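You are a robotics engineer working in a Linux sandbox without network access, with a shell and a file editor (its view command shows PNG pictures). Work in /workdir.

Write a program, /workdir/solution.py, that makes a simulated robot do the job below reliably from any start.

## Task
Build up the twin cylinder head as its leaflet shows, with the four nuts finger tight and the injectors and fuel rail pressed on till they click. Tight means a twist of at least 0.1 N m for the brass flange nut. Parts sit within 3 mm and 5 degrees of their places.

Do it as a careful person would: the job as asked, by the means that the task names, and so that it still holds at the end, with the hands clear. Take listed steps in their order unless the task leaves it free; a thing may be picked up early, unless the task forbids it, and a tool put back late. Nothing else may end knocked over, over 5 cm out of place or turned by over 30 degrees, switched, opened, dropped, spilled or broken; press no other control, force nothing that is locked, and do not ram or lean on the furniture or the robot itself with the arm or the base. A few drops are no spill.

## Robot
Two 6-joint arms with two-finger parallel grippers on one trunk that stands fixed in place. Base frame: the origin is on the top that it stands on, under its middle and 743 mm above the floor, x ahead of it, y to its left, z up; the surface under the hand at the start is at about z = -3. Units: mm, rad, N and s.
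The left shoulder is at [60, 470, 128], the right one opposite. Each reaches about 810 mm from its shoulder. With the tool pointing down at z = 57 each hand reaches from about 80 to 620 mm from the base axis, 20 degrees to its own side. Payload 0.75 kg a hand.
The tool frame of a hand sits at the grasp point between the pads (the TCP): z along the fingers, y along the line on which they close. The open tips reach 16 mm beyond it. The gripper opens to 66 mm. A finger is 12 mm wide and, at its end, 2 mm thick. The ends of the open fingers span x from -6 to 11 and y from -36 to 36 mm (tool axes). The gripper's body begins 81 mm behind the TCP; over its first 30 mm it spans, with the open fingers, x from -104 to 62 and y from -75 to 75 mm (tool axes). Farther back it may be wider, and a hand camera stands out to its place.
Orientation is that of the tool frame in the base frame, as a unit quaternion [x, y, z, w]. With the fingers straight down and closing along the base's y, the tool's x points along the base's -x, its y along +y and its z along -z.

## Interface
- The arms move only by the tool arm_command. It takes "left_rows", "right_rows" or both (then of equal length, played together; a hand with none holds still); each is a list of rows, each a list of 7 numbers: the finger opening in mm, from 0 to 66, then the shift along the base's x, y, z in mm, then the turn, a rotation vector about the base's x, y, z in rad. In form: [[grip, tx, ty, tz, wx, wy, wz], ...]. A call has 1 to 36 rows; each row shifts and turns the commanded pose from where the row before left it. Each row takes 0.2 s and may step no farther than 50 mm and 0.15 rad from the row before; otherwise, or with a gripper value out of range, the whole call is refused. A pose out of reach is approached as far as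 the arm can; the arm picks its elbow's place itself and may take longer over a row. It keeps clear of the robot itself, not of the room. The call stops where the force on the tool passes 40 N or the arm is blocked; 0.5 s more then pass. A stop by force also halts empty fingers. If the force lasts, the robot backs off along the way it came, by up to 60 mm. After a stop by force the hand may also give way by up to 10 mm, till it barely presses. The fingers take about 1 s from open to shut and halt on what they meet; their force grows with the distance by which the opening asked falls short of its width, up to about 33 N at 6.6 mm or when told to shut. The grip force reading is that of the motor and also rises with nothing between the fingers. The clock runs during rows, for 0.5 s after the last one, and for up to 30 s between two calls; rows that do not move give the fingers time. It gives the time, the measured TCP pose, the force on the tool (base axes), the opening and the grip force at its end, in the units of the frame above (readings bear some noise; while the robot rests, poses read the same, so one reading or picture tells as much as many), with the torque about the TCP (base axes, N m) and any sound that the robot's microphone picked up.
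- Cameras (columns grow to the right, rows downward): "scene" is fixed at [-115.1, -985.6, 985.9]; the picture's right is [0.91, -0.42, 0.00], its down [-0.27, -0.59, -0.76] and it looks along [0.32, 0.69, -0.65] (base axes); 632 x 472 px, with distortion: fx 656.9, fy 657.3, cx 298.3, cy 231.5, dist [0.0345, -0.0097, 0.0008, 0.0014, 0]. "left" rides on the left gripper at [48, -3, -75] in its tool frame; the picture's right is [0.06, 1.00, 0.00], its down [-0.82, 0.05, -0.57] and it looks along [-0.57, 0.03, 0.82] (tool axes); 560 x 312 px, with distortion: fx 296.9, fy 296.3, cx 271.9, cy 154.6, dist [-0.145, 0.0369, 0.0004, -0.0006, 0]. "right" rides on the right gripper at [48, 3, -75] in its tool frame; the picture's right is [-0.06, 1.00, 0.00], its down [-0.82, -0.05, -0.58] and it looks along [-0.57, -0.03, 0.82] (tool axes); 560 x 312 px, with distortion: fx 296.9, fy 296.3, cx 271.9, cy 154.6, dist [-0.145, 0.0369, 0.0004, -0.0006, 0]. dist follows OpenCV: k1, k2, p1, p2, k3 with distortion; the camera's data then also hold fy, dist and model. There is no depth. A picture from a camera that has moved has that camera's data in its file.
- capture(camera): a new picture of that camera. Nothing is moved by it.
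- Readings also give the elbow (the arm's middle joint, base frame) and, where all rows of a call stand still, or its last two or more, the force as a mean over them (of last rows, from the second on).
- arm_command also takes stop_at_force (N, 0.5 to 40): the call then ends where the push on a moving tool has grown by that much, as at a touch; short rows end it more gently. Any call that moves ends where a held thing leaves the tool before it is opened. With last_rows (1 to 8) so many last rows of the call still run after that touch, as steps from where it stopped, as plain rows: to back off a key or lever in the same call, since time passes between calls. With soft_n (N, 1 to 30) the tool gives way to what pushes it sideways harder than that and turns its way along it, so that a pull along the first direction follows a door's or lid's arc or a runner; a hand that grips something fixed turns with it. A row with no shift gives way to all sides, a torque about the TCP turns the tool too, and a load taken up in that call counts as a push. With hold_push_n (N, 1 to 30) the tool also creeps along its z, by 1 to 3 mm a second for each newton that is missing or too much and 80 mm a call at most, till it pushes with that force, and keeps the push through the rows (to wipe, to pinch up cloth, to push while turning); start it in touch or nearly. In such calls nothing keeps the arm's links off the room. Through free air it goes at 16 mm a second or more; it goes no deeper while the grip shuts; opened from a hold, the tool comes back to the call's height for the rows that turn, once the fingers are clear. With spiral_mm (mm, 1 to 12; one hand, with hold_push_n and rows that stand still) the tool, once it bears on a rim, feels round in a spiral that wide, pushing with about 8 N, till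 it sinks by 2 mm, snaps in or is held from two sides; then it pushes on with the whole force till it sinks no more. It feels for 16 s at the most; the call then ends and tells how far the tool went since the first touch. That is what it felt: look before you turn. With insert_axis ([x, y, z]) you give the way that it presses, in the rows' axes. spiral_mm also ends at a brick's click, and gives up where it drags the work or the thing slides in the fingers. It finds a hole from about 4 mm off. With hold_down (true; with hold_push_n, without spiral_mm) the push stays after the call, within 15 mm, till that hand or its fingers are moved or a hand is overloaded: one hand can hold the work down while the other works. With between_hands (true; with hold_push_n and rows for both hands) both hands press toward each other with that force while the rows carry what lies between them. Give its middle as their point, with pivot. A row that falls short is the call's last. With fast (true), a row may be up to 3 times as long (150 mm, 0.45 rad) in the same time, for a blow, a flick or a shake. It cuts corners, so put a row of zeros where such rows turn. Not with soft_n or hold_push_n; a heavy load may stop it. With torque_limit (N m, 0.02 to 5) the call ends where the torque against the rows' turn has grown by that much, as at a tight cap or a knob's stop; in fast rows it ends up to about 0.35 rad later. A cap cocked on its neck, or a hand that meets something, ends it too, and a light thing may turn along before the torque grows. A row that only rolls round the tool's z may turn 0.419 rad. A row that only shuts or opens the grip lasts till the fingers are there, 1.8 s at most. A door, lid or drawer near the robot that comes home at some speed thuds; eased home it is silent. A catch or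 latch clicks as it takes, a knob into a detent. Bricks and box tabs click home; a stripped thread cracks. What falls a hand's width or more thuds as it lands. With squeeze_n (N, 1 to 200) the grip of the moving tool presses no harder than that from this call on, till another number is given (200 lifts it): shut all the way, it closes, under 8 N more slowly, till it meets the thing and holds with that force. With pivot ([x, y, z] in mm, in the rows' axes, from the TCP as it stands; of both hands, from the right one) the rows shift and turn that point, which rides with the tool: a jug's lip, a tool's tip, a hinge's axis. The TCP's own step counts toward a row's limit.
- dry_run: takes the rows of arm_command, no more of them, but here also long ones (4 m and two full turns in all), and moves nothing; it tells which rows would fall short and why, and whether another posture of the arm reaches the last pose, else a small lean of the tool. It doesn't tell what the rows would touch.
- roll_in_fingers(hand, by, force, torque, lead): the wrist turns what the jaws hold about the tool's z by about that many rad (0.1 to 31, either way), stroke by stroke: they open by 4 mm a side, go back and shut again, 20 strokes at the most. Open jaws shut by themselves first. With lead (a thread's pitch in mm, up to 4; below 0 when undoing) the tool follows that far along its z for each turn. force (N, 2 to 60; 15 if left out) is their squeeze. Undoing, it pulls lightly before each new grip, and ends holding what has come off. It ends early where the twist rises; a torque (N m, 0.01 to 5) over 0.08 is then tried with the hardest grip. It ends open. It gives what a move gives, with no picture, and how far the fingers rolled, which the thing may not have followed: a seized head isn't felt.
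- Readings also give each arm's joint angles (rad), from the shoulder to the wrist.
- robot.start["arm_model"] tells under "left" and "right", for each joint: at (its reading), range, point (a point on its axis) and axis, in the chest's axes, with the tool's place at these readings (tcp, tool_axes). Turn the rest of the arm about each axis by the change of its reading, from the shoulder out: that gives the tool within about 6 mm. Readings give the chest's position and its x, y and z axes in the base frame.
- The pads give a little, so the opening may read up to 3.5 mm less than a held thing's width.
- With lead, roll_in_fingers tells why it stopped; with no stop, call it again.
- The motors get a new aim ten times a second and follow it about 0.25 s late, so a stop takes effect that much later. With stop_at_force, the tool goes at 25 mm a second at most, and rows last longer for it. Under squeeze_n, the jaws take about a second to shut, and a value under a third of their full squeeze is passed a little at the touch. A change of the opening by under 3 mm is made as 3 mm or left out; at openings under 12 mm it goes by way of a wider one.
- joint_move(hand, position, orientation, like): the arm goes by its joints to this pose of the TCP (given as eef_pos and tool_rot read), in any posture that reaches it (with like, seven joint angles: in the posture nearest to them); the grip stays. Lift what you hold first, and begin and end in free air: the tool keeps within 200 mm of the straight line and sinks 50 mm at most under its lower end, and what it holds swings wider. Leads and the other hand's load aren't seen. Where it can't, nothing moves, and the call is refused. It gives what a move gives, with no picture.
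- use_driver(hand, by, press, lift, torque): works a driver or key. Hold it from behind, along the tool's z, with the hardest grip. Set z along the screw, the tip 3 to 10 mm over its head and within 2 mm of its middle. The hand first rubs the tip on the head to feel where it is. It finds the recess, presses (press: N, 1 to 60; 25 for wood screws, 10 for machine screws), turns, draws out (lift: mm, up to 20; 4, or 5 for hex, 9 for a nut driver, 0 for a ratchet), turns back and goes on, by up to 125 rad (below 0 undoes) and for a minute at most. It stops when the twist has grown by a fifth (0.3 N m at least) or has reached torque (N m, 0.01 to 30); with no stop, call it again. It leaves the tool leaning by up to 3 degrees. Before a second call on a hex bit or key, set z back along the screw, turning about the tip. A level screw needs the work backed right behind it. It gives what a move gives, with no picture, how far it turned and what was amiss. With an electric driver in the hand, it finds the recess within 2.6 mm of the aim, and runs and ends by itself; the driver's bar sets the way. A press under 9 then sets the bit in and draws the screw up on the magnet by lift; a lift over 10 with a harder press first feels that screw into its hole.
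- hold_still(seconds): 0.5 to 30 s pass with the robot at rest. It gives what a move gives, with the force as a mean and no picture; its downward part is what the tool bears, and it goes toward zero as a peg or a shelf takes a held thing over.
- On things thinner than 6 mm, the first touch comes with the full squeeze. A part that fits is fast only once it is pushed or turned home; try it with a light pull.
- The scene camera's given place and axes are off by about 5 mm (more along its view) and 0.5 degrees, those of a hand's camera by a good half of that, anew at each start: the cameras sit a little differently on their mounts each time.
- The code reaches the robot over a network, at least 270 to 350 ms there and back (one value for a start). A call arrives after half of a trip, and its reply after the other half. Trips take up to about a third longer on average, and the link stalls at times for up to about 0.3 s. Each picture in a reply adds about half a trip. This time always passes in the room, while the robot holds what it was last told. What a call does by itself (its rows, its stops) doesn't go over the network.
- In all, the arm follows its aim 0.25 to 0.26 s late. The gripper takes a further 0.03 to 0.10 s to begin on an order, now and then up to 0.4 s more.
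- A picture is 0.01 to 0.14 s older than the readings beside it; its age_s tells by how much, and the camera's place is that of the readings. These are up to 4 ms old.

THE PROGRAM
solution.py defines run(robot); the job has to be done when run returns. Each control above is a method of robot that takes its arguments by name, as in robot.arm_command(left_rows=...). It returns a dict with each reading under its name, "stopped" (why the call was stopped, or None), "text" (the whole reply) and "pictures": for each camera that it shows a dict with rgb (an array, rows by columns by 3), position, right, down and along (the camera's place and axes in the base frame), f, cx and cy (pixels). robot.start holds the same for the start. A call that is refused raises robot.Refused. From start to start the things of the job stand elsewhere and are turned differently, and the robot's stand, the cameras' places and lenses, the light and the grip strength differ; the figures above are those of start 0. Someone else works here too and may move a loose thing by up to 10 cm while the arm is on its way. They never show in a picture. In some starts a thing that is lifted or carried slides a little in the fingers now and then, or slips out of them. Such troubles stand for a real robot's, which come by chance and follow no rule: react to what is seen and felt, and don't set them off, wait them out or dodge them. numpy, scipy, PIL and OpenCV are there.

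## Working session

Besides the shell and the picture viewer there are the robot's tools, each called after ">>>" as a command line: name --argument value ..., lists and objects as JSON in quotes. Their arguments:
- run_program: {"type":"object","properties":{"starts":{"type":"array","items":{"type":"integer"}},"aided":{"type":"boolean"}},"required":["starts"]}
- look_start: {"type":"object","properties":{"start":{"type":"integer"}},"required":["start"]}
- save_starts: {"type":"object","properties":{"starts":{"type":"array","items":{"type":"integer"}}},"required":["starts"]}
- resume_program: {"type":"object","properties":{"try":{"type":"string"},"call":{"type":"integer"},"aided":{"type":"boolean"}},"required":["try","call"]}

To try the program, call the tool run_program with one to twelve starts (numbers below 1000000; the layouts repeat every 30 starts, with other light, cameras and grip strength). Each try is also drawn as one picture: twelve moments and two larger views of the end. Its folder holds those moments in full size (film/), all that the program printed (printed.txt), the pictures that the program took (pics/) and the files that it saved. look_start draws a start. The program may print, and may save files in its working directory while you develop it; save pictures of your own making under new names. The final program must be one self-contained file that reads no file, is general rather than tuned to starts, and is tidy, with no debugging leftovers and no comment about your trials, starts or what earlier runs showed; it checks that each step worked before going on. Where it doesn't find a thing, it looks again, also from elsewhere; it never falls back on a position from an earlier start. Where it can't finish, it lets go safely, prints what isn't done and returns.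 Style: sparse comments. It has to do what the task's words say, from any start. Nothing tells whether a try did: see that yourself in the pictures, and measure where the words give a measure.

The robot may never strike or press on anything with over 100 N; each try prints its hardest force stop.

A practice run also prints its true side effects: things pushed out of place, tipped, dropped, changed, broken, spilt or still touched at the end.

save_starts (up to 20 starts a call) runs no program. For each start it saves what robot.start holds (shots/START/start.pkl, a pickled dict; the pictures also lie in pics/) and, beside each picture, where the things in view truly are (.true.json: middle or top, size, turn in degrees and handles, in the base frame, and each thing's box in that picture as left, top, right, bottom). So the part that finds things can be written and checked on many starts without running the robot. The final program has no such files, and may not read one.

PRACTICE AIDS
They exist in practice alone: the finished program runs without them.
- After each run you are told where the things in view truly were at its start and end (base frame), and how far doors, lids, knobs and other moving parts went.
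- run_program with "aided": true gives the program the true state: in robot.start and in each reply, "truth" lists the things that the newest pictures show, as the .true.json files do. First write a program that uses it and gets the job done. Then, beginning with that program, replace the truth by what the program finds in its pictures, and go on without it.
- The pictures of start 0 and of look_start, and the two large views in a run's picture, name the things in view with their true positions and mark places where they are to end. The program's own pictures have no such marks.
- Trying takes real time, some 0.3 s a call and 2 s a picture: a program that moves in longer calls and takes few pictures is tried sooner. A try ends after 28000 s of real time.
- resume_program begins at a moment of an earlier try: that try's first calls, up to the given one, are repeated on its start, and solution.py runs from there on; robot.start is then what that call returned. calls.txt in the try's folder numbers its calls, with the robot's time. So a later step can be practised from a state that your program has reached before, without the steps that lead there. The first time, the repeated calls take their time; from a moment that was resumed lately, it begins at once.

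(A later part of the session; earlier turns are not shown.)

```bash
cd /workdir && cat src/d_shape.py src/e_parts.py
```

```text
# ---------------------------------------------------------------- shapes, and fitting them to pictures

def lathe(*profile, sides=24):
    """Corners of a body of revolution about z, from (radius, height) pairs."""
    return np.vstack([ring(radius, sides, z) for radius, z in profile])


class Shape:
    """Convex solids, with holes and rings on them, sampled along their edges and over their faces."""

    def __init__(self, size, solids, holes=(), spacing=2.0, rings=()):
        hulls = [ConvexHull(points * size) for points, _ in solids]
        self.planes = [np.unique(h.equations.round(4), axis=0) for h in hulls]
        self.solids = [h.points[h.vertices] for h in hulls]
        self.corners = np.vstack(self.solids)
        self.middle = (self.corners.min(0) + self.corners.max(0)) / 2
        self.radius = norm(self.corners - self.middle).max()
        edges, tones, faces, random = [], [], [], np.random.default_rng(0)
        for number, (hull, (_, tone)) in enumerate(zip(hulls, solids)):
            normals, own = hull.equations[:, :3], []
            for i, k in itertools.product(range(len(normals)), range(3)):
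                other = hull.neighbors[i, k]
                if i < other and normals[i] @ normals[other] < 0.9999:
                    a, b = hull.points[np.delete(hull.simplices[i], k)]
                    count = int(norm(b - a) / spacing) + 1
                    own += [(a + (b - a) * (n + .5) / count, (b - a) / count, normals[i], normals[other])
                            for n in range(count)]
            own = np.array(own)
            edges.append(own[self.outside(own[:, 0], number)])
            tones += [tone] * len(edges[-1])
            a, b, c = hull.points[hull.simplices].transpose(1, 0, 2)
            area = np.cumsum(norm(np.cross(b - a, c - a)) / 2)
            which = np.searchsorted(area, np.arange(0, area[-1], 2 * spacing ** 2))
            points = np.einsum("nk,knd->nd", random.dirichlet([1, 1, 1], len(which)), np.array([a, b, c])[:, which])
            faces.append(np.c_[points, normals[which], np.full(len(which), tone)][self.outside(points, number)])
        edges, tones, faces = np.vstack(edges), np.array(tones), np.vstack(faces)
        for T, radius in holes:
            faces = faces[norm(faces[:, :3] - T[:3, 3] * size) > radius * size]
            kept = norm(edges[:, 0] - T[:3, 3] * size) > radius * size
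            edges, tones = edges[kept], tones[kept]
        for T, radius in [*holes, *rings]:
            points, normal = apply(T, ring(radius, 20)) * size, np.tile(T[:3, 2], (20, 1))
            rim = np.stack([points, (np.roll(points, -1, 0) - np.roll(points, 1, 0)) / 2, normal, normal], 1)
            rim = rim[~self.outside(points - normal)]
            edges, tones = np.vstack([edges, rim]), np.r_[tones, [DARK] * len(rim)]
        self.edges, self.tones, self.faces = edges, tones, faces
        self.specks = faces[::len(faces) // 60 + 1, :3]
        bend = (self.edges[:, 2] * self.edges[:, 3]).sum(1)
        self.sharp = (bend < 0.75) | (bend > 0.9999)

    def outside(self, points, number=None):
        return np.all([(points @ p[:, :3].T + p[:, 3]).max(1) > (0.02 if n != number else -1)
                       for n, p in enumerate(self.planes)], axis=0)

    def heights(self, pose, xy):
        """Height of the shape's top over each spot."""
        top = np.full(len(xy), -np.inf)
        for planes in self.planes:
            planes = planes @ inv(pose)
            z, upper = -(xy @ planes[:, :2].T + planes[:, 3]) / (planes[:, 2] + 1e-9), planes[:, 2] > -1e-9
            high = z[:, upper].min(1)
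            top = np.where(high > z[:, ~upper].max(1), np.maximum(top, high), top)
        return top

    def unhidden(self, points, eye):
        free = np.ones(len(points), bool)
        for planes in self.planes:
            near = points @ planes[:, :3].T + planes[:, 3] + 0.1
            rate = (eye - points) @ planes[:, :3].T
            crossing = -near / (rate + 1e-9)
            free &= np.where(rate < 0, crossing, 0).max(1) > np.where(rate < 0, 1, crossing).min(1)
        return free

    def seen_edges(self, picture, pose):
        """Points, steps and weights of the edge pieces that a picture would show."""
        eye = apply(inv(pose), picture.eye)
        views = unit(eye - self.edges[:, :1])
        facing = (self.edges[:, 2:] * views).sum(2)
        front = facing > 0
        lit = (front & ((2 * facing[..., None] * self.edges[:, 2:] - views) @ pose[2, :3] > 0.2)).any(1)
        shown = np.flatnonzero((front[:, 0] != front[:, 1]) | (front[:, 0] & self.sharp))
        shown = shown[self.unhidden(self.edges[shown, 0], eye)]
        return self.edges[shown, 0], self.edges[shown, 1], np.where(lit | (self.tones != STEEL), 1, 0.3)[shown]

    def seen_faces(self, picture, pose):
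        """Points, tones and weights of the surface; metal shows its tone only where it mirrors the lights."""
        eye = apply(inv(pose), picture.eye)
        points, normals, tones = self.faces[:, :3], self.faces[:, 3:6], self.faces[:, 6].astype(int)
        views = unit(eye - points)
        facing = (views * normals).sum(1)
        lit = (2 * facing[:, None] * normals - views) @ pose[2, :3] > 0.3
        weights = facing * np.where(lit, 1, np.array([0.02, 0.3, 0.3, 1, 1])[tones]) * np.where(tones == DARK, 0.4, 1)
        shown = np.flatnonzero(facing > 0.3)
        shown = shown[self.unhidden(points[shown], eye)]
        return points[shown], tones[shown], weights[shown]


def trace(picture, pose, points, steps):
    """Pixels, normals and lengths of edge pieces."""
    uv = picture.project(apply(pose, points))
    along = picture.project(apply(pose, points + 0.1 * steps)) - uv
    longest = 1.2 * picture.focal[0] * norm(steps) / norm(apply(pose, points) - picture.eye)
    return uv, unit(along)[:, ::-1] * [1, -1], np.minimum(10 * norm(along), longest)


def agreement(shape, picture, pose, shifts=np.zeros((1, 3)), slack=1, most=400):
    """How well a picture shows the shape at each shifted pose (0 to 1)."""
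    points, steps, worth = shape.seen_edges(picture, pose)
    _, normals, lengths = trace(picture, pose, points, steps)
    ways = np.round(np.arctan2(normals[:, 1], normals[:, 0]) * WAYS / np.pi).astype(int) % WAYS
    faces, tones, weights = shape.seen_faces(picture, pose)
    maps, shares = evidence(picture, slack), []
    height, width = picture.clear.shape
    for spots, layers, weight in (faces, WAYS + tones, weights), (points, ways, worth * lengths):
        some = np.searchsorted(np.cumsum(weight), (np.arange(most) + 0.5) * weight.sum() / most)
        some, weight = np.unique(some[some < len(spots)], return_counts=True)
        spots = apply(pose, spots[some])
        uv = picture.project(spots)
        slope = np.stack([picture.project(spots + e) - uv for e in np.eye(3)], -1).astype(np.float32)
        u, v = ((uv[:, i, None] + 0.5 + slope[:, i] @ shifts.T).astype(np.int32) for i in (0, 1))
        cells = np.clip(v, 0, height - 1) * width + np.clip(u, 0, width - 1)
        in_view = weight @ picture.clear.ravel()[cells] / most
        shares.append(weight @ maps.ravel()[cells + layers[some, None] * height * width] / 255 / most
                      / np.maximum(in_view, 0.3))
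    return shares[1] * (0.25 + 0.75 * shares[0])


def edge_offsets(picture, uv, normals, reach):
    """Distance and contrast of the likeliest edge along each normal."""
    offsets = np.arange(-reach - 1, reach + 1.01, 0.5)
    at = uv[:, None] + normals[:, None] * offsets[:, None]
    side = (normals[:, ::-1] * [1, -1])[:, None]
    values = sum(sample(picture.smooth, at + s * side) for s in (-1, 0, 1)) / 3
    slope = norm(values[:, 2:] - values[:, :-2]) / (values.mean((1, 2))[:, None] + 40)
    offsets = offsets[1:-1]
    peak = np.pad((slope[:, 1:-1] >= slope[:, :-2]) & (slope[:, 1:-1] > slope[:, 2:]), ((0, 0), (1, 1)))
    peak &= sample(picture.clear, at[:, 1:-1]) > 0.99
    merit = peak * slope / (slope + 0.15) * np.exp(-(offsets / reach) ** 2)
    rows, best = np.arange(len(uv)), np.clip(merit.argmax(1), 1, len(offsets) - 2)
    a, b, c = (slope[rows, best + i] for i in (-1, 0, 1))
    return offsets[best] + 0.25 * np.clip((c - a) / (2 * b - a - c + 1e-9), -1, 1), b * peak[rows, best]


def crispness(shape, picture, pose, focus=None, expected=1e-6):
    """The share of the shape's edges in view, or of the mm expected, that lie right on an edge of the picture."""
    points, steps, worth = shape.seen_edges(picture, pose)
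    uv, normals, lengths = trace(picture, pose, points, steps)
    miss, contrast = edge_offsets(picture, uv, normals, 3)
    weights = (focus(points) if focus else worth) * lengths * sample(picture.clear, uv)
    total = max(weights.sum(), expected * picture.focal[0] / norm(apply(pose, shape.middle) - picture.eye))
    return weights @ (np.minimum(contrast / 0.12, 1) * np.exp(-miss ** 2 / 2)) / total


def leeway(spread, axes=np.eye(3)):
    """Columns of the moves by which a pose may be off: along three axes and about them."""
    return np.kron(np.eye(2), axes) * spread


def edge_equations(shape, picture, pose, reach):
    """For each edge piece: how it moves with the pose, how far it misses its edge in the picture, and its weight."""
    points, steps, worth = shape.seen_edges(picture, pose)
    uv, normals, lengths = trace(picture, pose, points, steps)
    misses, contrast = edge_offsets(picture, uv, normals, reach)
    points = apply(pose, points)
    slope = np.stack([((picture.project(points + 0.01 * e) - uv) * normals).sum(1) for e in np.eye(3)], 1) * 100
    weights = worth * lengths * np.minimum(contrast / 0.15, 1) ** 2
    return np.c_[slope, np.cross(points - apply(pose, shape.middle), slope), misses, weights / (10 + weights.sum() / 20)]


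def refine(shape, pictures, pose, freedom, reaches=(5, 4, 3, 2, 2)):
    """Move a pose, within its freedom, till the shape's edges lie on those of the pictures."""
    total = np.zeros(freedom.shape[1])
    for reach in reaches:
        equations = np.vstack([edge_equations(shape, picture, pose, reach) for picture in pictures])
        rows, misses, weights = equations[:, :6] @ freedom, equations[:, 6], equations[:, 7]
        step = 0 * total
        for width in (0.8 * reach, 0.5 * reach, 0.35 * reach):
            weighted = rows.T * weights / (1 + ((misses - rows @ step) / width) ** 2) ** 2
            step = np.linalg.solve(weighted @ rows + np.eye(len(total)), weighted @ misses - total)
        total += step
        step, middle = freedom @ step, apply(pose, shape.middle)
        pose = shift(*(middle + step[:3])) @ spin(step[3:]) @ shift(*-middle) @ pose
    return pose


def search(shape, pictures, poses, reach, ways, keep=2, rough=1):
    """The likeliest of these poses, each shifted along these ways by up to reach."""
    scale = pictures[0].focal[0] / norm(apply(poses[0], shape.middle) - pictures[0].eye)
    slack = int(rough * np.clip(max(shape.radius / 25, reach / 12) * scale + 0.5, 1, 3))
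    pace = 1.2 * slack / scale
    shifts = grid(*[pace * np.arange(-int(reach / pace), int(reach / pace) + 1)] * len(ways)) @ ways
    shifts = shifts[norm(shifts) <= reach]
    scores = np.sum([[agreement(shape, picture, pose, shifts, slack, 120) for pose in poses] for picture in pictures], 0)
    scores *= 1 - 0.05 * (norm(shifts) / reach) ** 2
    return [shift(*shifts[scores[i].argmax()]) @ poses[i] for i in np.argsort(-scores.max(1))[:keep]]


# ---------------------------------------------------------------- the parts

Grip = collections.namedtuple("Grip", "pose width cost seats shallow")
QUARTER = np.pi / 2
PLATE_Z, CAM_HEIGHT, STUD_TOP, STUD_X, PEDESTAL_Y = -67.0, 28.7, 55.0, 23.1, 94.0
PORT_X, PORT_Y, PORT_Z = MARKS[-1]
BORES = (-58.9, -21.0, 21.0, 58.9)


def rod(radius, start, end, sides=24):
    return apply(turn(1, QUARTER), lathe((radius, start), (radius, end), sides=sides))


def both(*values):
    return sorted({sign * value for value in values for sign in (1, -1)})


def block(x, y, z, chamfer):
    """Corners of a box with these half sizes and all its edges chamfered."""
    return np.vstack([grid(*[both(half) for half in np.array([x, y, z]) - chamfer * (1 - way)]) for way in np.eye(3)])


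def head_shape(size):
    solids = [grid(both(49.4), both(111), [PLATE_Z, 0]), grid([-95.4, -49], both(69), [PLATE_Z, PORT_Z]),
              grid([-103, 69], both(133), [-DECK_HEIGHT, PLATE_Z])]
    for y in both(PEDESTAL_Y):
        solids.append(grid(both(31), [y - 8.3, y + 8.3], [0, CAM_HEIGHT]))
        solids += [lathe((4, CAM_HEIGHT), (4, STUD_TOP), sides=8) + [x, y, 0] for x in both(STUD_X)]
    return Shape(size, [(solid, STEEL) for solid in solids], spacing=8)


def cradle_shape(size):
    vees = [grid([x - 6, x + 6], both(24), [0, 44]) for x in both(PEDESTAL_Y)]
    return Shape(size, [(solid, STEEL) for solid in [grid(both(117), both(31), [0, 3])] + vees], spacing=8)


class Kind:
    """What a sort of part looks like, how it may lie, how it is held and where it goes."""
    name, tone, symmetry, long_axis = "", STEEL, 1, 0
    enough, enough_close, enough_seated = 0.3, 0.3, 0.27  # likeness from which a fit is believed
    surround = 8.0  # width of the band round it that lacks its tone
    raised_rests, usual_rests = 0, 1  # how many of its rests are off the bench, and how many are common
    lying = (4, 4, 1, 0.007, 0.007, 0.1)  # how far a guess of its pose may be off: along, across, up, and about these
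    entry = release = 0.0  # heights over its seat at which it meets the head, and is let go
    weight = 0.0
    approaches = 4  # how many of the ways of coming at it may be used
    play = 3.0  # how far each finger opens to let it go
    tries = 4  # at setting it in, before it is put down and gripped anew
    stir, stir_above = (5.0, 4.5), 0.0  # the push down and aside that frees it, if caught so high over its place
    teeters = ()  # tilts about its long axis from which it falls onto the nearest rest
    askew = 0.12  # turn from its seat, as measured, at which it is set in anew

    def __init__(self, size):
        self.size = size
        self.entry, self.release, self.weight = size * self.entry, size * self.release, size ** 3 * self.weight
        self.twins = np.array([turn(2, 2 * np.pi * i / self.symmetry) for i in range(self.symmetry)])
        self.shape, self.seats, self.rests, self.grips = None, [], [], []

    def freedom(self, pose, spread=None):
        way = pose[:3, self.long_axis]
        return leeway(spread or self.lying, turn(2, np.arctan2(way[1], way[0]))[:3, :3])

    def polish(self, pictures, pose):
        """Improve a fitted pose by what is peculiar to the sort."""
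        return pose

    def orient(self, pictures, pose):
        """Tell apart the ways of lying that look much alike."""
        return pose

    def right_way_up(self, pictures, pose):
        """The same for what only a fall brings about, and only close pictures show."""
        return pose

    def rolled(self, pictures, pose, focus, trust, spread):
        """The pose turned a little about the long axis, so that the edges in focus fit best."""
        angles = np.linspace(-2, 2, 41)
        merits = np.array([sum(crispness(self.shape, picture, pose @ turn(self.long_axis, spread * angle), focus)
                               for picture in pictures) for angle in angles])
        return pose @ turn(self.long_axis, spread * np.average(angles, weights=np.exp(trust * merits - angles ** 2 / 2)))

    def add_rest(self, turned, gap=0.0):
        middle, low = apply(turned, self.shape.middle), apply(turned, self.shape.corners)[:, 2].min()
        self.rests.append(shift(-middle[0], -middle[1], gap * self.size - low) @ turned)

    def add_seat(self, x, y, z, yaw=0.0):
        self.seats.append(shift(*(self.size * np.array([x, y, z]))) @ turn(2, yaw))

    def add_grips(self, point, width, depth, leans, yaw=0.0, sway=0.0, cost=0.0, seats=False, offset=TIP_X):
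        """Grips with the fingertips reaching depth beyond a point, leaned about the line on which they close."""
        base = shift(*(self.size * np.array(point))) @ turn(2, yaw) @ turn(0, sway)
        for lean, flip in itertools.product(leans, (0, np.pi)):
            pose = base @ turn(1, lean) @ DOWN @ turn(2, flip) @ shift(-offset, 0, depth - TIP_Z)
            self.grips.append(Grip(pose, width * self.size, cost, seats, depth < 0))


class Stand(Kind):
    """The bolted block with two holes, which is only to be kept clear of."""
    enough = 0.5

    def __init__(self, size):
        super().__init__(size)
        holes = [(shift(x, 0, 17.5), 7.3) for x in both(28.5)]
        self.shape = Shape(size, [(grid(both(50), both(17.3), [0, 17.5]), STEEL)], holes, 4)
        self.add_rest(np.eye(4))


class Tappet(Kind):
    name, symmetry, enough, entry, release = "tappet", 24, 0.4, 16.0, 5.5
    tries, lying = 2, (4, 4, 1, 0.007, 0.007, 0.02)

    def __init__(self, size):
        super().__init__(size)
        self.shape = Shape(size, [(lathe((15.85, 0), (15.85, 25.5)), STEEL)], spacing=2.5, rings=[(shift(z=26), 12.7)])
        for tilt in 0, QUARTER, np.pi:
            self.add_rest(turn(1, tilt))
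        for y in BORES:
            self.add_seat(0, y, -16)
        self.add_grips((0, 0, 18), 31.7, 5, (0, 0.2, 0.4, 0.6), seats=True)
        self.add_grips((0, 0, 14), 31.7, 5, QUARTER * np.array([0.5, 1, 1.5, 2]))

    def right_way_up(self, pictures, pose):
        flip = shift(*2 * self.shape.middle) @ DOWN
        facing = max(pose, pose @ flip, key=lambda end: max(apply(inv(end), picture.eye)[2] for picture in pictures))
        shim = max(crispness(self.shape, picture, facing, lambda points: norm(points[:, :2]) < 14 * self.size)
                   for picture in pictures)
        return facing if shim > 0.06 else facing @ flip


class Camshaft(Kind):
    name, surround, enough_close, entry, release = "camshaft", 0.0, 0.27, 16.0, -1.0
    raised_rests, usual_rests, lying = 1, 2, (4, 4, 3, 0.2, 0.03, 0.05)
    weight, approaches, play, askew, stir_above = 5.0, 2, 8.0, 0.07, 7.0

    def __init__(self, size):
        super().__init__(size)
        solids = [(rod(10.45, -125, 116.3), DARK), (rod(31.5, -140.2, -124.6), DARK),
                  (rod(15.8, -108.7, -104.4), STEEL), (rod(12.5, -104.4, -84.2), STEEL),
                  (rod(15.8, -84.2, -80.2), STEEL), (rod(12.5, 85, 108.1), STEEL)]
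        for x, nose in zip(BORES, (-0.89, 0.89, -1.51, 1.51)):
            lobe = np.vstack([rod(15.75, x - 6.85, x + 6.85), rod(6.45, x - 6.85, x + 6.85) + 17 * EZ])
            solids.append((apply(turn(0, nose), lobe), STEEL))
        self.shape = Shape(size, solids, spacing=4)
        self.add_rest(np.eye(4), 8)
        for roll in 0, 0.55, -0.7, 2.75, -2.55:
            self.add_rest(turn(1, 0.078) @ turn(0, roll))
        self.add_seat(0, 0, CAM_HEIGHT, -QUARTER)
        # Pinched across two lobes, with the fingertips on the shaft, it hangs in balance; by one lobe, it may droop.
        for lean in np.arange(-20, 22) * 0.15:
            self.add_grips((-40, 0, 0), 51.6, -10.45 * size, [lean], QUARTER, seats=abs(lean) < 0.8)
        for (x, side), sway in itertools.product(zip(BORES, (-1, 1)), (0.38, 0.62)):
            self.add_grips((x, 0, 0), 32, 8, both(0, 0.25, 0.5), sway=side * sway, cost=10 * size ** 8, seats=True)

    def orient(self, pictures, pose):
        def on_lobe(points):
            return (abs(points[:, 0]) < 70 * self.size) & (norm(points[:, 1:]) > 14 * self.size)

        poses = [pose @ turn(0, roll) for roll in np.arange(36) * np.pi / 18]
        merits = [sum(crispness(self.shape, picture, rolled, on_lobe) for picture in pictures) for rolled in poses]
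        return poses[np.argmax(merits)] if max(merits) > 1.1 * merits[0] else pose

    def polish(self, pictures, pose):
        return self.rolled(pictures, pose, lambda points: abs(norm(points[:, 1:]) / self.size - 21) < 4.5, 60, 0.2)


class Cap(Kind):
    name, symmetry, enough, entry, release = "cap", 2, 0.45, STUD_TOP - CAM_HEIGHT, 10.0
    enough_close, approaches, teeters = 0.45, 6, both(0.63)

    def __init__(self, size):
        super().__init__(size)
        end = lathe((8.95, 0), (8.95, 18.7))
        holes = [(shift(x) @ face, 4.55) for x in both(STUD_X) for face in (shift(z=18.7), DOWN)]
        holes += [(turn(0, side) @ shift(z=8.95), 12.3) for side in both(QUARTER)]
        self.shape = Shape(size, [(np.vstack([end + 23 * EX, end - 23 * EX]), STEEL)], holes, 2.5)
        for tilt in 0, QUARTER, np.pi:
            self.add_rest(turn(0, tilt))
        for y in both(PEDESTAL_Y):
            self.add_seat(0, y, CAM_HEIGHT)
        for sway in both(0, 0.15, 0.3):
            self.add_grips((0, 0, 14), 17.9, 6, (0, 0.2, 0.4), sway=sway, cost=12 * abs(sway), seats=abs(sway) < 0.2)
            self.add_grips((0, 0, 14), 17.9, 6, (0.6, 0.8), sway=sway, cost=4 * abs(sway))
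        for x, sway in grid(both(19), QUARTER * np.arange(1, 4)):
            self.add_grips(apply(shift(x, 0, 9.3) @ turn(0, sway), 7 * EZ), 18.3, 4, (0, 0.3), sway=sway, cost=4)


class Nut(Kind):
    name, tone, symmetry, enough, entry, release = "nut", BRASS, 6, 0.24, 7.6, 7.6
    approaches = 6

    def __init__(self, size):
        super().__init__(size)
        solids = [(lathe((8.45, 0), (8.45, 1.2)), BRASS), (lathe((7.3, 1.2), (7.3, 12.7), sides=6), BRASS)]
        self.shape = Shape(size, solids, [(shift(z=12.7), 4.45), (DOWN, 4.45)], 1.2)
        for tilt in 0, 1.77, np.pi:
            self.add_rest(turn(0, tilt))
        for y, x in itertools.product(both(PEDESTAL_Y), both(STUD_X)):
            self.add_seat(x, y, CAM_HEIGHT + 18.7)
        self.add_grips((0, 0, 9), 12.7, 4.5, [0], seats=True, offset=0)
        self.add_grips((0, 0, 9), 12.7, 3, (0.3, 0.55, 0.785))
        self.add_grips((0, 0, 8), 15, 2, (0.785, 1.0, 1.77), np.pi / 6, cost=4)
        self.add_grips((0, 0, 2), 16.5, 2.5, (2.4, 2.6), np.pi / 6, cost=4)


class Injector(Kind):
    name, tone, long_axis, enough, entry, release = "injector", GREEN, 2, 0.22, 16.0, 2.0
    usual_rests, teeters, stir, askew, lying = 2, both(0.9), (10.0, 1.5), 0.09, (4, 4, 1.5, 0.015, 0.015, 0.1)

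    def __init__(self, size):
        super().__init__(size)
        seals = [(lathe((6.75, z - 0.9), (6.75, z + 0.9)), DARK) for z in (7, 60.9)]
        self.shape = Shape(size, [(lathe((9.7, 15.8), (10.6, 17.2), (10.6, 44.3), (8.05, 52)), GREEN),
                                  (lathe((5.15, 0), (6.6, 2), (6.6, 64.3), (5.15, 66.3)), STEEL),
                                  (grid([5, 19], both(5.45), [35.9, 47.7]), DARK)] + seals, spacing=2.5)
        for roll in both(QUARTER):
            self.add_rest(turn(1, QUARTER) @ turn(2, roll))
        self.add_rest(turn(1, 1.22))
        for y in both(PORT_Y):
            self.add_seat(PORT_X, y, PORT_Z - 16, np.pi)
        self.add_grips((4.2, 0, 41.5), 29.6, 6, both(0, 0.25), QUARTER, seats=True)
        for skew in both(0, 0.15, 0.3):
            self.add_grips((4.2, 0, 41.5), 29.6, 6, both(0.8, 0.95, 1.15, 1.35, QUARTER, 1.9, 2.2), QUARTER + skew,
                           cost=3 * abs(skew))
            self.add_grips((0, 0, 23), 21.2, 5.5, both(1.35, QUARTER, 1.9, 2.2), QUARTER + skew, cost=1)
            self.add_grips((0, 0, 58), 13.2, 5, both(0.95, 1.25, QUARTER), QUARTER + skew, cost=5)
        for yaw in both(0, 0.7):
            self.add_grips((0, 0, 27), 21.2, 5.5, (-0.8, -1.15, -QUARTER, -2.0, -2.4), yaw, cost=6)
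            self.add_grips((0, 0, 22), 21.2, 5.5, (QUARTER, 2.0, 2.4), yaw, cost=6)
        self.add_grips((0, 0, 27), 21.2, 5.5, (0.8, 1.15), cost=9)

    def on_connector(self, points):
        return points[:, 0] > 11.5 * self.size

    def polish(self, pictures, pose):
        return self.rolled(pictures, pose, self.on_connector, 20, 0.12) if pose[2, 2] > 0.95 else pose

    def likeliest(self, pictures, pose, turns):
        """The pose, or a clearly better fit near one of these sets of turns about its waist."""
        def merit(fit):
            connector = [crispness(self.shape, picture, fit, self.on_connector, 25) for picture in pictures]
            return likeness(self.shape, pictures, fit) * (0.3 + np.mean(connector)) * (1.15 if fit is pose else 1)

        waist = shift(z=32 * self.size)
        fits = [locate(self, pictures, pose @ waist @ np.array(some) @ inv(waist), 5)[1] for some in turns]
        return max([pose] + fits, key=merit)

    def orient(self, pictures, pose):
        turns = [[turn(axis, np.pi)] for axis in range(3) if abs(pose[2, 2]) < 0.2]
        if abs(pose[2, 2]) > 0.8:
            turns = [[turn(2, yaw) for yaw in sector] for sector in np.arange(24).reshape(6, 4) * np.pi / 12]
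        return self.likeliest(pictures, pose, turns)

    def right_way_up(self, pictures, pose):
        rolls = [turn(2, roll) for roll in np.arange(12) * np.pi / 6]
        return self.likeliest(pictures, pose, [[end @ roll] for end in (np.eye(4), DOWN) for roll in rolls])


class Rail(Kind):
    name, tone, symmetry, entry, release = "fuel rail", RED, 2, 12.0, 2.0
    enough_close, enough_seated = 0.5, 0.4

    def __init__(self, size):
        super().__init__(size)
        cups = [(lathe((11, -19.8), (11, -7)) + x * EX, RED) for x in both(PORT_Y)]
        self.shape = Shape(size, [(block(61.8, 9, 8.1, 2.6), RED), (rod(6.5, -70.2, 70.2, 6), BRASS)] + cups,
                           [(shift(x, 0, -19.8) @ DOWN, 7.3) for x in both(PORT_Y)], 3.5)
        for tilt in 1.69, 0, np.pi:
            self.add_rest(turn(0, tilt))
        self.add_seat(PORT_X, 0, 22.5, QUARTER)
        for sway in both(0, 0.12, 0.24, 0.36):
            cost = 8 * abs(sway)
            self.add_grips((0, 0, 0), 16, 4.5, both(0, 0.25, 0.5, 0.7), sway=sway - QUARTER, cost=cost, seats=not sway)
            self.add_grips((0, 0, 0), 18, 5, (0, 0.3, 0.6), sway=sway, cost=cost, seats=not sway)
        for x in both(PORT_Y):
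            self.add_grips((x, 0, -16), 22, 3, both(2.35, 2.55), QUARTER, cost=8)
```

```bash
cd /workdir && cat src/f_find.py src/g_room.py
```

```text
# ---------------------------------------------------------------- finding parts

ROOM_LOW, ROOM_HIGH, CELL = np.array([-60.0, -760.0]), np.array([844.0, 760.0]), 2.0
ROOM_XY = np.stack(np.meshgrid(*(np.arange(a, b, CELL) for a, b in zip(ROOM_LOW, ROOM_HIGH)), indexing="ij"), -1)


def mosaic(pictures, tone, z, doubt=1e-3):
    """Plan of a tone at the level z, mostly from the steepest views of each spot."""
    xs, ys = (np.arange(a + 1.5 * CELL, b, 4 * CELL) for a, b in zip(ROOM_LOW, ROOM_HIGH))
    points = grid(xs, ys, [z]).reshape(len(xs), len(ys), 3)
    total, count = 0.0, doubt
    for picture in pictures:
        coarse = np.dstack([picture.project(points), unit(picture.eye - points)[..., 2] ** 4])
        u, v, weight = cv2.split(cv2.resize(coarse.astype(np.float32), None, fx=4, fy=4))
        total = total + weight * cv2.remap(picture.tones[tone], u, v, cv2.INTER_LINEAR) / 255
        count = count + weight * cv2.remap(picture.clear, u, v, cv2.INTER_NEAREST)
    return total / count


def grow(image, mm):
    cells = 2 * int(round(mm / CELL)) + 1
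    return cv2.dilate(image, cv2.getStructuringElement(cv2.MORPH_ELLIPSE, (cells, cells)))


def cells(points):
    index = np.rint((np.clip(points[..., :2], ROOM_LOW, ROOM_HIGH - CELL) - ROOM_LOW) / CELL).astype(np.int32)
    return index[..., 0], index[..., 1]


def peaks(plan, apart, allowed):
    """The cells that top all round them, the highest first."""
    return sorted(zip(*np.nonzero((plan >= grow(plan, apart)) & allowed)), key=lambda cell: -plan[cell])


def stamp(heights, shape, pose):
    """Raise a height map to the top of a shape."""
    rows, columns = cells(apply(pose, shape.corners))
    box = np.s_[rows.min():rows.max() + 1, columns.min():columns.max() + 1]
    top = shape.heights(pose, ROOM_XY[box].reshape(-1, 2))
    heights[box] = np.maximum(heights[box], top.reshape(heights[box].shape))


def footprint(points, half):
    patch = np.zeros((2 * half + 1,) * 2, np.float32)
    patch[tuple((points[:, :2] / CELL + half).round().astype(int).T)] = 1
    return cv2.morphologyEx(patch, cv2.MORPH_CLOSE, np.ones((5, 5)))


def likeness(shape, pictures, pose):
    return np.mean([agreement(shape, picture, pose) for picture in pictures])


def best_of(fits):
    return max(fits, key=lambda fit: fit[0])


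def locate(kind, pictures, poses, reach, spread=None, keep=2):
    """Likeness and pose of the best fit near any of these poses."""
    fits = []
    for pose in search(kind.shape, pictures, poses, reach, [EX, EY], keep):
        for _ in range(2):
            pose = refine(kind.shape, pictures, pose, kind.freedom(pose, spread))
        fits.append((likeness(kind.shape, pictures, pose), pose))
    return best_of(fits)


def locate_tumbled(kind, pictures, pose, reach):
    """The same near a pose, however the part is turned."""
    shape, middle, random = kind.shape, shift(*kind.shape.middle), np.random.default_rng(0)
    levers = np.array([norm(np.delete(shape.corners - shape.middle, axis, 1)).max() for axis in range(3)])
    poses, turns = [pose], Rotation.random(int(30 * shape.radius), random).as_rotvec()
    for keep, rough in (32, 2), (16, 1.4), (8, 1):
        poses += [pose @ middle @ spin(way) @ inv(middle) for pose in poses for way in turns]
        poses = search(shape, pictures, poses, reach * keep / 32, np.diag([1, 1, 2]), keep, rough)
        turns = random.normal(0, 2.5 * rough / levers, (16, 3))
    poses.append(pose)
    for _ in range(2):
        poses = [refine(shape, pictures, pose, leeway(np.r_[3, 3, 3, 3 / levers], pose[:3, :3])) for pose in poses]
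    return best_of((likeness(shape, pictures, pose), pose) for pose in poses)


def locate_fallen(kind, pictures, pose, bench):
    """The same for a part that has fallen: at rest on the bench, unless it is plainly better seen otherwise."""
    spot, count = shift(*apply(pose, kind.shape.middle)[:2], bench), int(1.5 * kind.shape.radius) + 6
    yaws = np.array([spot @ turn(2, 2 * np.pi * i / count) for i in range(count)])
    rested = best_of(locate(kind, pictures, yaws @ rest, 20) for rest in kind.rests)
    tumbled = locate_tumbled(kind, pictures, pose, 20)
    score, pose = tumbled if tumbled[0] > 1.25 * rested[0] else rested
    return score, kind.right_way_up(pictures, kind.orient(pictures, pose))


def locate_seated(kind, pictures, seat):
    """The same for a part on its seat, unless it is plainly better seen over it, square or cocked."""
    middle, tilt = shift(*kind.shape.middle), 4 / kind.shape.radius
    cocked = [np.eye(4)] + [middle @ spin(way) @ inv(middle) for way in ring(tilt, 6 if tilt > 0.15 else 4)]
    spread = (0.6, 0.6, 2, max(kind.lying[3], 0.03), 0.03, 0.05)
    yaws = np.arange(36 if isinstance(kind, Injector) else 1) * np.pi / 18
    low = locate(kind, pictures, [shift(z=z) @ seat @ turn(2, yaw) for z in (0, 2) for yaw in yaws], 1.5, spread)
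    raised = [shift(z=z) @ seat @ T for z in np.arange(4, kind.entry + 3, 2) for T in cocked]
    high = locate(kind, pictures, raised, 2.5, spread, 4)
    score, pose = high if high[0] > 1.15 * low[0] else low
    return score, kind.polish(pictures, pose)


def locate_gripped(shape, picture, pose):
    """The pose of a part on which the fingers have just closed."""
    axes = picture.tool[:3, :3]
    along = unit(np.cross(axes[:, 1], EZ))
    freedom = np.c_[leeway((.25, .5, .25, .03, .005, .02), axes), np.r_[1.5 * along, 0, 0, 0]]
    fits = [refine(shape, [picture], shift(*distance * along) @ pose, freedom) for distance in (0, -1.5, 1.5)]
    return fits[np.argmax([crispness(shape, picture, fit) for fit in fits] * np.array([1.1, 1, 1]))]


def locate_held(shape, picture, pose, sag):
    """The same pose again, unless the part has plainly slid (down, or along sag in tool axes) or even pivoted."""
    axes, tip = picture.tool[:3, :3], picture.tool @ shift(TIP_X, 0, TIP_Z - 4)
    tight = leeway((.25, .25, .25, .005, .005, .005), axes)
    ways = np.array([sag, -axes[2]]) * [1, 0, 1] @ axes.T
    sliding = np.c_[tight * [3, 1, 3, 1, 1, 1], 2 * np.c_[ways, 0 * ways].T]
    pivoting = np.c_[sliding, 0.03 * np.r_[np.cross(axes[:, 1], apply(pose, shape.middle) - tip[:3, 3]), axes[:, 1]]]
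    angles = both(*np.arange(0, 0.25 + shape.radius / 800, 2.3 / max(shape.radius, 30)))
    pivoted = [tip @ turn(1, angle) @ inv(tip) @ pose for angle in angles]
    fits = [(crispness(shape, picture, refine(shape, [picture], pose, tight, (2, 2))), pose)]
    for poses, freedom, doubt in ([pose], sliding, 0.12), (pivoted, pivoting, 0.17):
        for start in search(shape, [picture], poses, 10, ways, 3) + [pose]:
            fit = refine(shape, [picture], start, freedom)
            angle = norm(between(pose, fit)[3:])
            fits.append((crispness(shape, picture, fit) - doubt - 20 * angle / max(shape.radius, 50), fit))
    return best_of(fits)[1]


class Survey:
    """Pictures of the bench, and what can be found in them."""

    def __init__(self, head, pictures):
        self.head, self.pictures, self.casting = head, pictures, head_shape(head.size)
        self.bare = (mosaic(pictures, MAT, head.bench) > 0.3).astype(np.uint8)
        self.cradle = self.find_cradle()
        self.on_mat = cv2.blur(self.bare.astype(np.float32), (45, 45)) > 0.08
        self.on_mat[cells(apply(self.cradle, grid(np.arange(-140, 140), np.arange(-100, 100), [0])))] = True
        self.on_mat[norm(ROOM_XY) < 46] = False  # the trunk's foot
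        self.on_mat[cells(apply(head.pose, head.size * grid(np.arange(-99, 66), np.arange(-129, 130), [0])))] = False

    def find_cradle(self):
        """The camshaft's cradle, which is bolted down square to the head, off its gear end."""
        outline = np.vstack([grid(np.linspace(-117, 117, 24), both(31), [0]), grid(both(117), both(0, 10, 20), [0])])
        outward = 5 * np.trunc(outline / [117, 31, 1])
        spots = grid(np.arange(-100, 100, CELL), np.arange(170, 330, CELL), [-DECK_HEIGHT * self.head.size])
        outer, inner = (self.bare[cells(apply(self.head.pose, spots[:, None] + outline * self.head.size + step))].mean(1)
                        for step in (2 * outward, -outward))
        return self.head.pose @ shift(*spots[outer - inner > (outer - inner).max() - 0.08].mean(0))

    def guesses(self, kind, rest):
        """Places and turns at which a patch of the part's tone has its outline."""
        faces = kind.shape.faces
        upward = faces[:, 3:6] @ rest[2, :3] > (0.6 if kind.tone == STEEL else 0.1)
        top = apply(rest, faces[upward & (faces[:, 6] == kind.tone), :3])
        plan = mosaic(self.pictures, kind.tone, self.head.bench + top[:, 2].mean())
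        half, steps = int((kind.shape.radius + 14) / CELL), int(kind.shape.radius / 2) + 1
        best, yaws = np.zeros_like(plan), np.zeros_like(plan)
        for yaw in np.arange(steps) * 2 * np.pi / steps:
            body = footprint(apply(turn(2, yaw) @ rest, faces[:, :3]), half)
            window = grow(body, kind.surround) / grow(body, kind.surround).sum()
            patch = cv2.blur(footprint(apply(turn(2, yaw), top), half), (3, 3))
            patch -= (patch * window).sum()
            spread = cv2.filter2D(plan ** 2, -1, window) - cv2.filter2D(plan, -1, window) ** 2
            response = cv2.filter2D(plan, -1, patch * window) / np.sqrt((spread + 0.01) * (patch ** 2 * window).sum())
            response *= 1 - cv2.filter2D(self.bare, cv2.CV_32F, body / body.sum())
            yaws[response > best] = yaw
            best = np.maximum(best, response)
        return [shift(*ROOM_XY[peak], self.head.bench) @ turn(2, yaws[peak])
                for peak in peaks(best, 8 + kind.shape.radius / 10, (best > 0.15) & self.on_mat)[:8]]

    def unhidden(self, points, eye):
        """Which of these points the head doesn't hide."""
        back = inv(self.head.pose)
        return self.casting.unhidden(apply(back, points + 2 * EZ), apply(back, eye))

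    def witnesses(self, shape, pose, least=0.3):
        """The pictures with the fullest, nearest and steepest view of a shape."""
        points = apply(pose, shape.specks)
        middle, merits = points.mean(0), []
        for picture in self.pictures:
            seen = picture.sees(points)
            if seen.any():
                seen &= self.unhidden(points, picture.eye)
            merits.append(seen.mean() ** 4 * (picture.eye[2] - middle[2]) ** 2 / norm(picture.eye - middle) ** 3)
        return [self.pictures[i] for i in np.argsort(merits)[::-1][:3] if merits[i] > least * max(merits)]

    def fit(self, kind, poses, reach):
        """The best fit near any of these poses, with its likeness in the two pictures that show it best."""
        fits = [locate(kind, [view], poses, reach) for view in self.witnesses(kind.shape, poses[0])] or [(0, poses[0])]
        fits.sort(key=lambda fit: -fit[0])
        return np.mean([score for score, _ in fits[:2]]), fits[0][1]

    def find(self, kind, rests):
        """Likeness and pose of all on the mat that looks like this sort of part."""
        found, shape = [], kind.shape
        yaws = (np.array([[0], [np.pi]]) + np.array([0, -1, 1]) * 5 / shape.radius).ravel()
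        fits = [self.fit(kind, [guess @ turn(2, yaw) @ rest for yaw in yaws], max(10, shape.radius / 2.3))
                for rest in rests for guess in self.guesses(kind, rest)]
        for score, pose in sorted(fits, key=lambda fit: -fit[0]):
            if score > 0.1 and all(norm(apply(pose - other, shape.middle)) > 14 for _, other in found):
                found.append((score, pose))
        return [(score, kind.orient(self.witnesses(shape, pose), pose)) for score, pose in found]

    def find_tumbled(self, kind):
        """The same for what lies anyhow and on anything, where the pictures agree that something has changed."""
        levels, radius, found = self.head.bench + np.arange(8, 150, 10), kind.shape.radius, []
        plans = np.array([cv2.blur(mosaic(self.pictures, ANY, z, 0.4), (5, 5)) ** 3 for z in levels])
        layers, rows, columns = cloud = np.nonzero(plans > 0.01)
        points, weights = np.c_[ROOM_XY[rows, columns], levels[layers]], plans[cloud]
        density = cv2.GaussianBlur(plans.max(0), (0, 0), min(radius / 6, 8))
        for peak in peaks(density, 1.3 * radius, density > max(0.2 * density.max(), 0.02))[:3]:
            point = ROOM_XY[peak]
            for _ in range(6):
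                point = np.average(points, 0, weights * (norm(points[:, :2] - point[:2]) < radius + 8) + 1e-9)
            pose = shift(*point - kind.shape.middle)
            pictures = self.witnesses(kind.shape, pose, 0.02)
            if len(pictures) > 1:
                found.append(locate_tumbled(kind, pictures, pose, 14 + radius / 4))
        return found


# ---------------------------------------------------------------- keeping clear, and planning moves

HOVER, NEAR, PLAY = 55.0, 22.0, 6.0
BLOCKED, RESTAGING = 60.0, 7.0
BODY = np.vstack([grid(both(8, 25), np.linspace(-75, 75, 10), [-81, -110]), grid([44, 62], both(10), [-72, -95]),
                  grid(np.linspace(-92, -41, 4), both(9, 26), [-88]), grid([-118], both(9, 26), [-112, -131, -150]),
                  grid(np.linspace(-104, -41, 5), both(26), [-108, -129, -150]),
                  grid(np.linspace(-40, 30, 5), both(38), [-135, -160]), grid([30], both(0, 19), [-135, -160]),
                  ring(42, 12, -185), ring(42, 12, -225)])
Move = collections.namedtuple("Move", "cost arm grip approach source target seats")
Approach = collections.namedtuple("Approach", "play aside skew cost")
# Where room is short, the fingers open less, or one passes close by the part, or they turn it as they close.
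APPROACHES = [Approach(PLAY, 0, 0, 0), Approach(3, 0, 0, 8), Approach(4, 3.4, 0, 10), Approach(4, -3.4, 0, 10),
              Approach(19, 0, 0.55, 10), Approach(19, 0, -0.55, 10)]


def finger_points(gap):
    corners = finger_sections(gap)[:4]
    corners = np.concatenate([np.linspace(*corners[:2], 5), np.linspace(*corners[1:3], 3)[1:], corners[3:]])
    points = np.concatenate([corners, (corners[:, :2] + corners[:, 2:]) / 2], 1).reshape(-1, 3)
    return np.vstack([points, points * [1, -1, 1]])


def scatter(poses, points):
    return points @ poses[:, :3, :3].transpose(0, 2, 1) + poses[:, None, :3, 3]


class Part:
    def __init__(self, kind, pose, fallen=False):
        self.kind, self.pose, self.fallen = kind, pose, fallen
        self.examined = False  # from two sides, since it was last touched
        self.seat, self.done = None, False  # the seat that it is in, and whether it is fast there
        self.clicks = 0  # how many had been heard before it was set in

    @property
    def middle(self):
        return apply(self.pose, self.kind.shape.middle)

    def turned(self, yaw):
        return shift(*self.middle) @ turn(2, yaw) @ shift(*-self.middle) @ self.pose


def solids_of(parts):
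    return [apply(part.pose, solid) for part in parts for solid in part.kind.shape.solids]


class Room:
    """Height maps: of what is surely there, and of what may be there as no picture shows the mat behind it."""

    def __init__(self, survey, parts, shoulders):
        self.bench, self.bare, self.shoulders = survey.head.bench, survey.bare, np.array(shoulders)
        self.carved = self.carve(survey.pictures)
        self.fixed = np.full(self.bare.shape, self.bench, np.float32)
        stamp(self.fixed, survey.casting, survey.head.pose)
        stamp(self.fixed, cradle_shape(survey.head.size), survey.cradle)
        stand = Stand(survey.head.size)
        for score, pose in survey.find(stand, stand.rests):
            if score > stand.enough:
                stamp(self.fixed, stand.shape, pose)
        for radius, height in (47, 60), (22, 600):
            self.fixed[norm(ROOM_XY) < radius] = height
        for shoulder in shoulders:
            self.fixed[(np.abs(ROOM_XY - shoulder[:2] + [20, 0]) < [130, 110]).all(2)] = self.bench + 2
            for radius, height in (95, 25), (72, 85), (55, 400):
                self.fixed[norm(ROOM_XY - shoulder[:2]) < radius] = height
        self.bulky = self.bench
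        self.update(parts)
        self.carved[(grow(self.sure, 10) > self.bench + 1) & (self.carved < 70)] = self.bench
        self.carved[grow(self.fixed, 14) > self.bench + 1] = self.bench
        self.bulky = grow(-grow(-self.carved, 30), 24) - 45
        self.update(parts)

    def carve(self, pictures):
        spots = ROOM_XY[::2, ::2].reshape(-1, 2)
        heights = np.where(self.bare[::2, ::2].ravel(), 0, 300).astype(np.float32)
        for level, picture in itertools.product((12, 25, 40, 60, 85, 115, 150, 200, 250), pictures):
            unsure = np.flatnonzero(heights > level)
            above = picture.eye[2] - self.bench
            if above > level + 20:
                behind = picture.eye[:2] + (spots[unsure] - picture.eye[:2]) * above / (above - level)
                mat = sample(picture.tones[MAT], picture.project(np.c_[behind, np.full(len(behind), self.bench)]))
                heights[unsure[(mat > 250) & (self.bare[cells(behind)] > 0)]] = level
        heights = heights.reshape(self.bare[::2, ::2].shape).repeat(2, 0).repeat(2, 1)
        # Tall things are stands that lean back from their front foot.
        x = ROOM_XY[..., 0]
        behind_foot = x - np.maximum.accumulate(np.where(self.bare, x, -np.inf), 0)
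        return (self.bench + np.minimum(heights, np.maximum(45, 3 * behind_foot))).astype(np.float32)

    def update(self, parts):
        self.sure = self.fixed.copy()
        for part in parts:
            stamp(self.sure, part.kind.shape, part.pose)
        maybe = np.maximum(self.sure, self.carved)
        firm = np.maximum(self.sure, self.bulky)
        self.maybe, self.near = maybe, grow(maybe, 14)
        self.finger_limits = [(firm + 0.5, BLOCKED), (grow(firm, 2), 5), (grow(firm, 4), 2), (grow(maybe, 2), 1),
                              (grow(maybe, 8), 0.5)]
        self.body_limits = [(grow(firm, 6) + 3, BLOCKED), (maybe, 10), (self.near + 8, 3), (grow(maybe, 30) + 16, 0.7)]

    @staticmethod
    def crowding(poses, points, limits):
        """A cost for each pose that grows as these points come near anything."""
        points = scatter(poses.astype(np.float32), points.astype(np.float32))
        at, z = np.ravel_multi_index(cells(points), limits[0][0].shape), points[..., 2].copy()
        return sum(cost * (z < heights.take(at)).sum(1) ** 0.25 for heights, cost in limits)

    def air_costs(self, poses, load):
        """The same for poses in the air, with the fingers and what they hold kept as clear as the hand's body."""
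        return self.crowding(poses, BODY, self.body_limits) + self.crowding(poses, load, self.body_limits)

    def way_cost(self, poses, load):
        return np.mean([self.air_costs(part, load).sum() for part in np.linspace(poses[:-1], poses[1:], 4)[1:]])

    def stages(self, kind, near):
        """Poses at which a part can be put down for a while: close to it, between the arms and before each."""
        spots = grid(np.arange(100, 500, 25), np.arange(-400, 401, 25))
        spots = spots[norm(spots[:, None] - self.shoulders[:, :2]).min(1) > 210]
        taken = (grow(1 - self.bare, 14) > 0) | (self.near > self.bench + 1)
        stages = []
        for rest in kind.rests[kind.raised_rests:]:
            span = 2 * np.pi / (kind.symmetry if abs(rest[2, 2]) > 0.9 else 1)
            for yaw in np.arange(0, span - 0.01, np.pi / 6):
                poses = np.tile(shift(z=self.bench) @ turn(2, yaw) @ rest, (len(spots), 1, 1))
                poses[:, :2, 3] += spots
                poses = poses[~taken[cells(scatter(poses, kind.shape.specks))].any(1)]
                for anchor in [near[:2], *grid([110, 160], both(0, 50, 100)), *grid([230, 330, 430], both(220, 330))]:
                    stages += list(poses[np.argsort(norm(poses[:, :2, 3] - anchor))[:1]])
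        return stages

    def teetering(self, kind, stage, angle):
        middle = shift(*kind.shape.middle)
        pose = stage @ middle @ turn(kind.long_axis, angle) @ inv(middle)
        return shift(z=self.bench - apply(pose, kind.shape.corners)[:, 2].min()) @ pose

    def grasp_costs(self, arms, kind, poses, rise, play=PLAY, aside=0.0):
        """The costs of setting a part down at each pose and of taking it up there, by arm, grip, pose and twin."""
        costs = np.full((2, len(arms), len(kind.grips), len(poses) * len(kind.twins)), np.inf)
        turned = (np.array(poses)[:, None] @ kind.twins).reshape(-1, 4, 4)
        for g, grip in enumerate(kind.grips):
            tools = turned @ grip.pose
            some = np.flatnonzero(tools[:, 2, 3] - 85 * tools[:, 2, 2] > self.bench + 30)
            some = some[tools[some, 2, 2] < 0.2]
            if not len(some):
                continue
            tools = tools[some]
            withdrawn = tools.copy()
            withdrawn[:, :2, 3] -= NEAR * tools[:, :2, 2]
            passed = np.concatenate([tools, shift(z=rise) @ tools, withdrawn])
            strains = np.array([arm.kin.strain(passed).reshape(3, -1).max(0) for arm in arms])
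            reached = strains.min(0) < np.inf
            if not reached.any():
                continue
            some, tools = some[reached], tools[reached]
            backed, fingers = tools @ shift(z=-HOVER), finger_points(min(grip.width + 2 * play, OPEN)) + aside * EY
            cost = np.maximum(*(self.crowding(T, BODY, self.body_limits) for T in (tools, backed)))
            cost = np.where(cost < BLOCKED, cost, np.inf) + self.crowding(tools, fingers, self.finger_limits)
            cost += grip.cost + 2.5 * np.arccos(np.clip(-tools[:, 2, 2], -1, 1))
            for a, (arm, strain) in enumerate(zip(arms, strains[:, reached])):
                costs[:, a, g, some] = cost + strain + np.outer((20, 40), arm.kin.overload(tools, kind.weight))
        return costs.reshape(2, len(arms), len(kind.grips), len(poses), -1)

    def pick_costs(self, arms, part, approach, failures):
        """The costs of taking a part up from where it lies, by arm, grip and twin."""
        kind, pose = part.kind, part.turned(approach.skew)
        costs = self.grasp_costs(arms, kind, [pose], 30, approach.play, approach.aside)[1, :, :, 0] + approach.cost
        tools = np.array([pose @ kind.twins @ grip.pose for grip in kind.grips])
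        for a, g, t in np.argwhere((costs < np.inf) & (norm(self.shoulders - part.middle) < 280)[:, None, None]):
            kin = arms[a].kin
            costs[a, g, t] += max(kin.hemmed(kin.solve(tools[g, t] @ shift(z=-back), 1)) for back in (0, NEAR, HOVER))
        for move in failures:
            unlike = (((tools - move.source @ move.grip.pose) / [0.6, 0.6, 0.6, 40]) ** 2).sum((2, 3))
            costs[arms.index(move.arm)] += 4 * np.exp(-unlike)
            costs[:, [grip.width == move.grip.width for grip in kind.grips]] += 2.5
        return costs

    def plan(self, arms, part, goals, perches, failures):
        """The first move of the best way to bring a part to one of the goals, regripping it where needed."""
        kind = part.kind
        approaches = np.array([self.pick_costs(arms, part, way, failures) for way in APPROACHES[:kind.approaches]])
        picks = approaches.min(0)
        places = self.grasp_costs(arms, kind, goals, kind.entry - kind.release + 6, kind.play)[0]
        places[:, [not grip.seats for grip in kind.grips]] = np.inf
        targets, ahead = list(goals), np.zeros(len(goals))
        # A tappet that has cocked in its bore is first stood on the bench, which squares it.
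        cocked = isinstance(kind, Tappet) and part.pose[2, 3] > self.bench + 40
        if cocked or (picks.min(2) + places.min((2, 3))).min() > picks.min() + places.min() + RESTAGING:
            stages = self.stages(kind, part.middle) + perches
            tilted = [self.teetering(kind, stage, angle) for angle in kind.teeters for stage in stages if part.fallen]
            drops, takes = self.grasp_costs(arms, kind, stages + tilted, 30)
            places, takes = np.concatenate([places, drops], 2), takes[:, :, :len(stages)].min(3)
            detour = np.array([RESTAGING + norm(stage[:3, 3] - part.middle) / 500 for stage in stages + tilted])
            detour[len(stages):] += RESTAGING
            targets, ahead = targets + stages + tilted, np.r_[ahead, detour + np.inf]
            for _ in range(4):
                onward = (takes + (places.min(3) + ahead).min(2, keepdims=True)).min((0, 1))
                ahead[len(goals):] = np.resize(onward, len(detour)) + detour
        ahead[:len(goals)] += BLOCKED * cocked
        total = picks.min(2)[..., None] + places.min(3) + ahead
        a, g, t = np.unravel_index(total.argmin(), total.shape)
        twin = picks[a, g].argmin()
        approach = APPROACHES[approaches[:, a, g, twin].argmin()]
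        return Move(total.min(), arms[a], kind.grips[g], approach, part.turned(approach.skew) @ kind.twins[twin],
                    targets[t] @ kind.twins[places[a, g, t].argmin()], t < len(goals))
```

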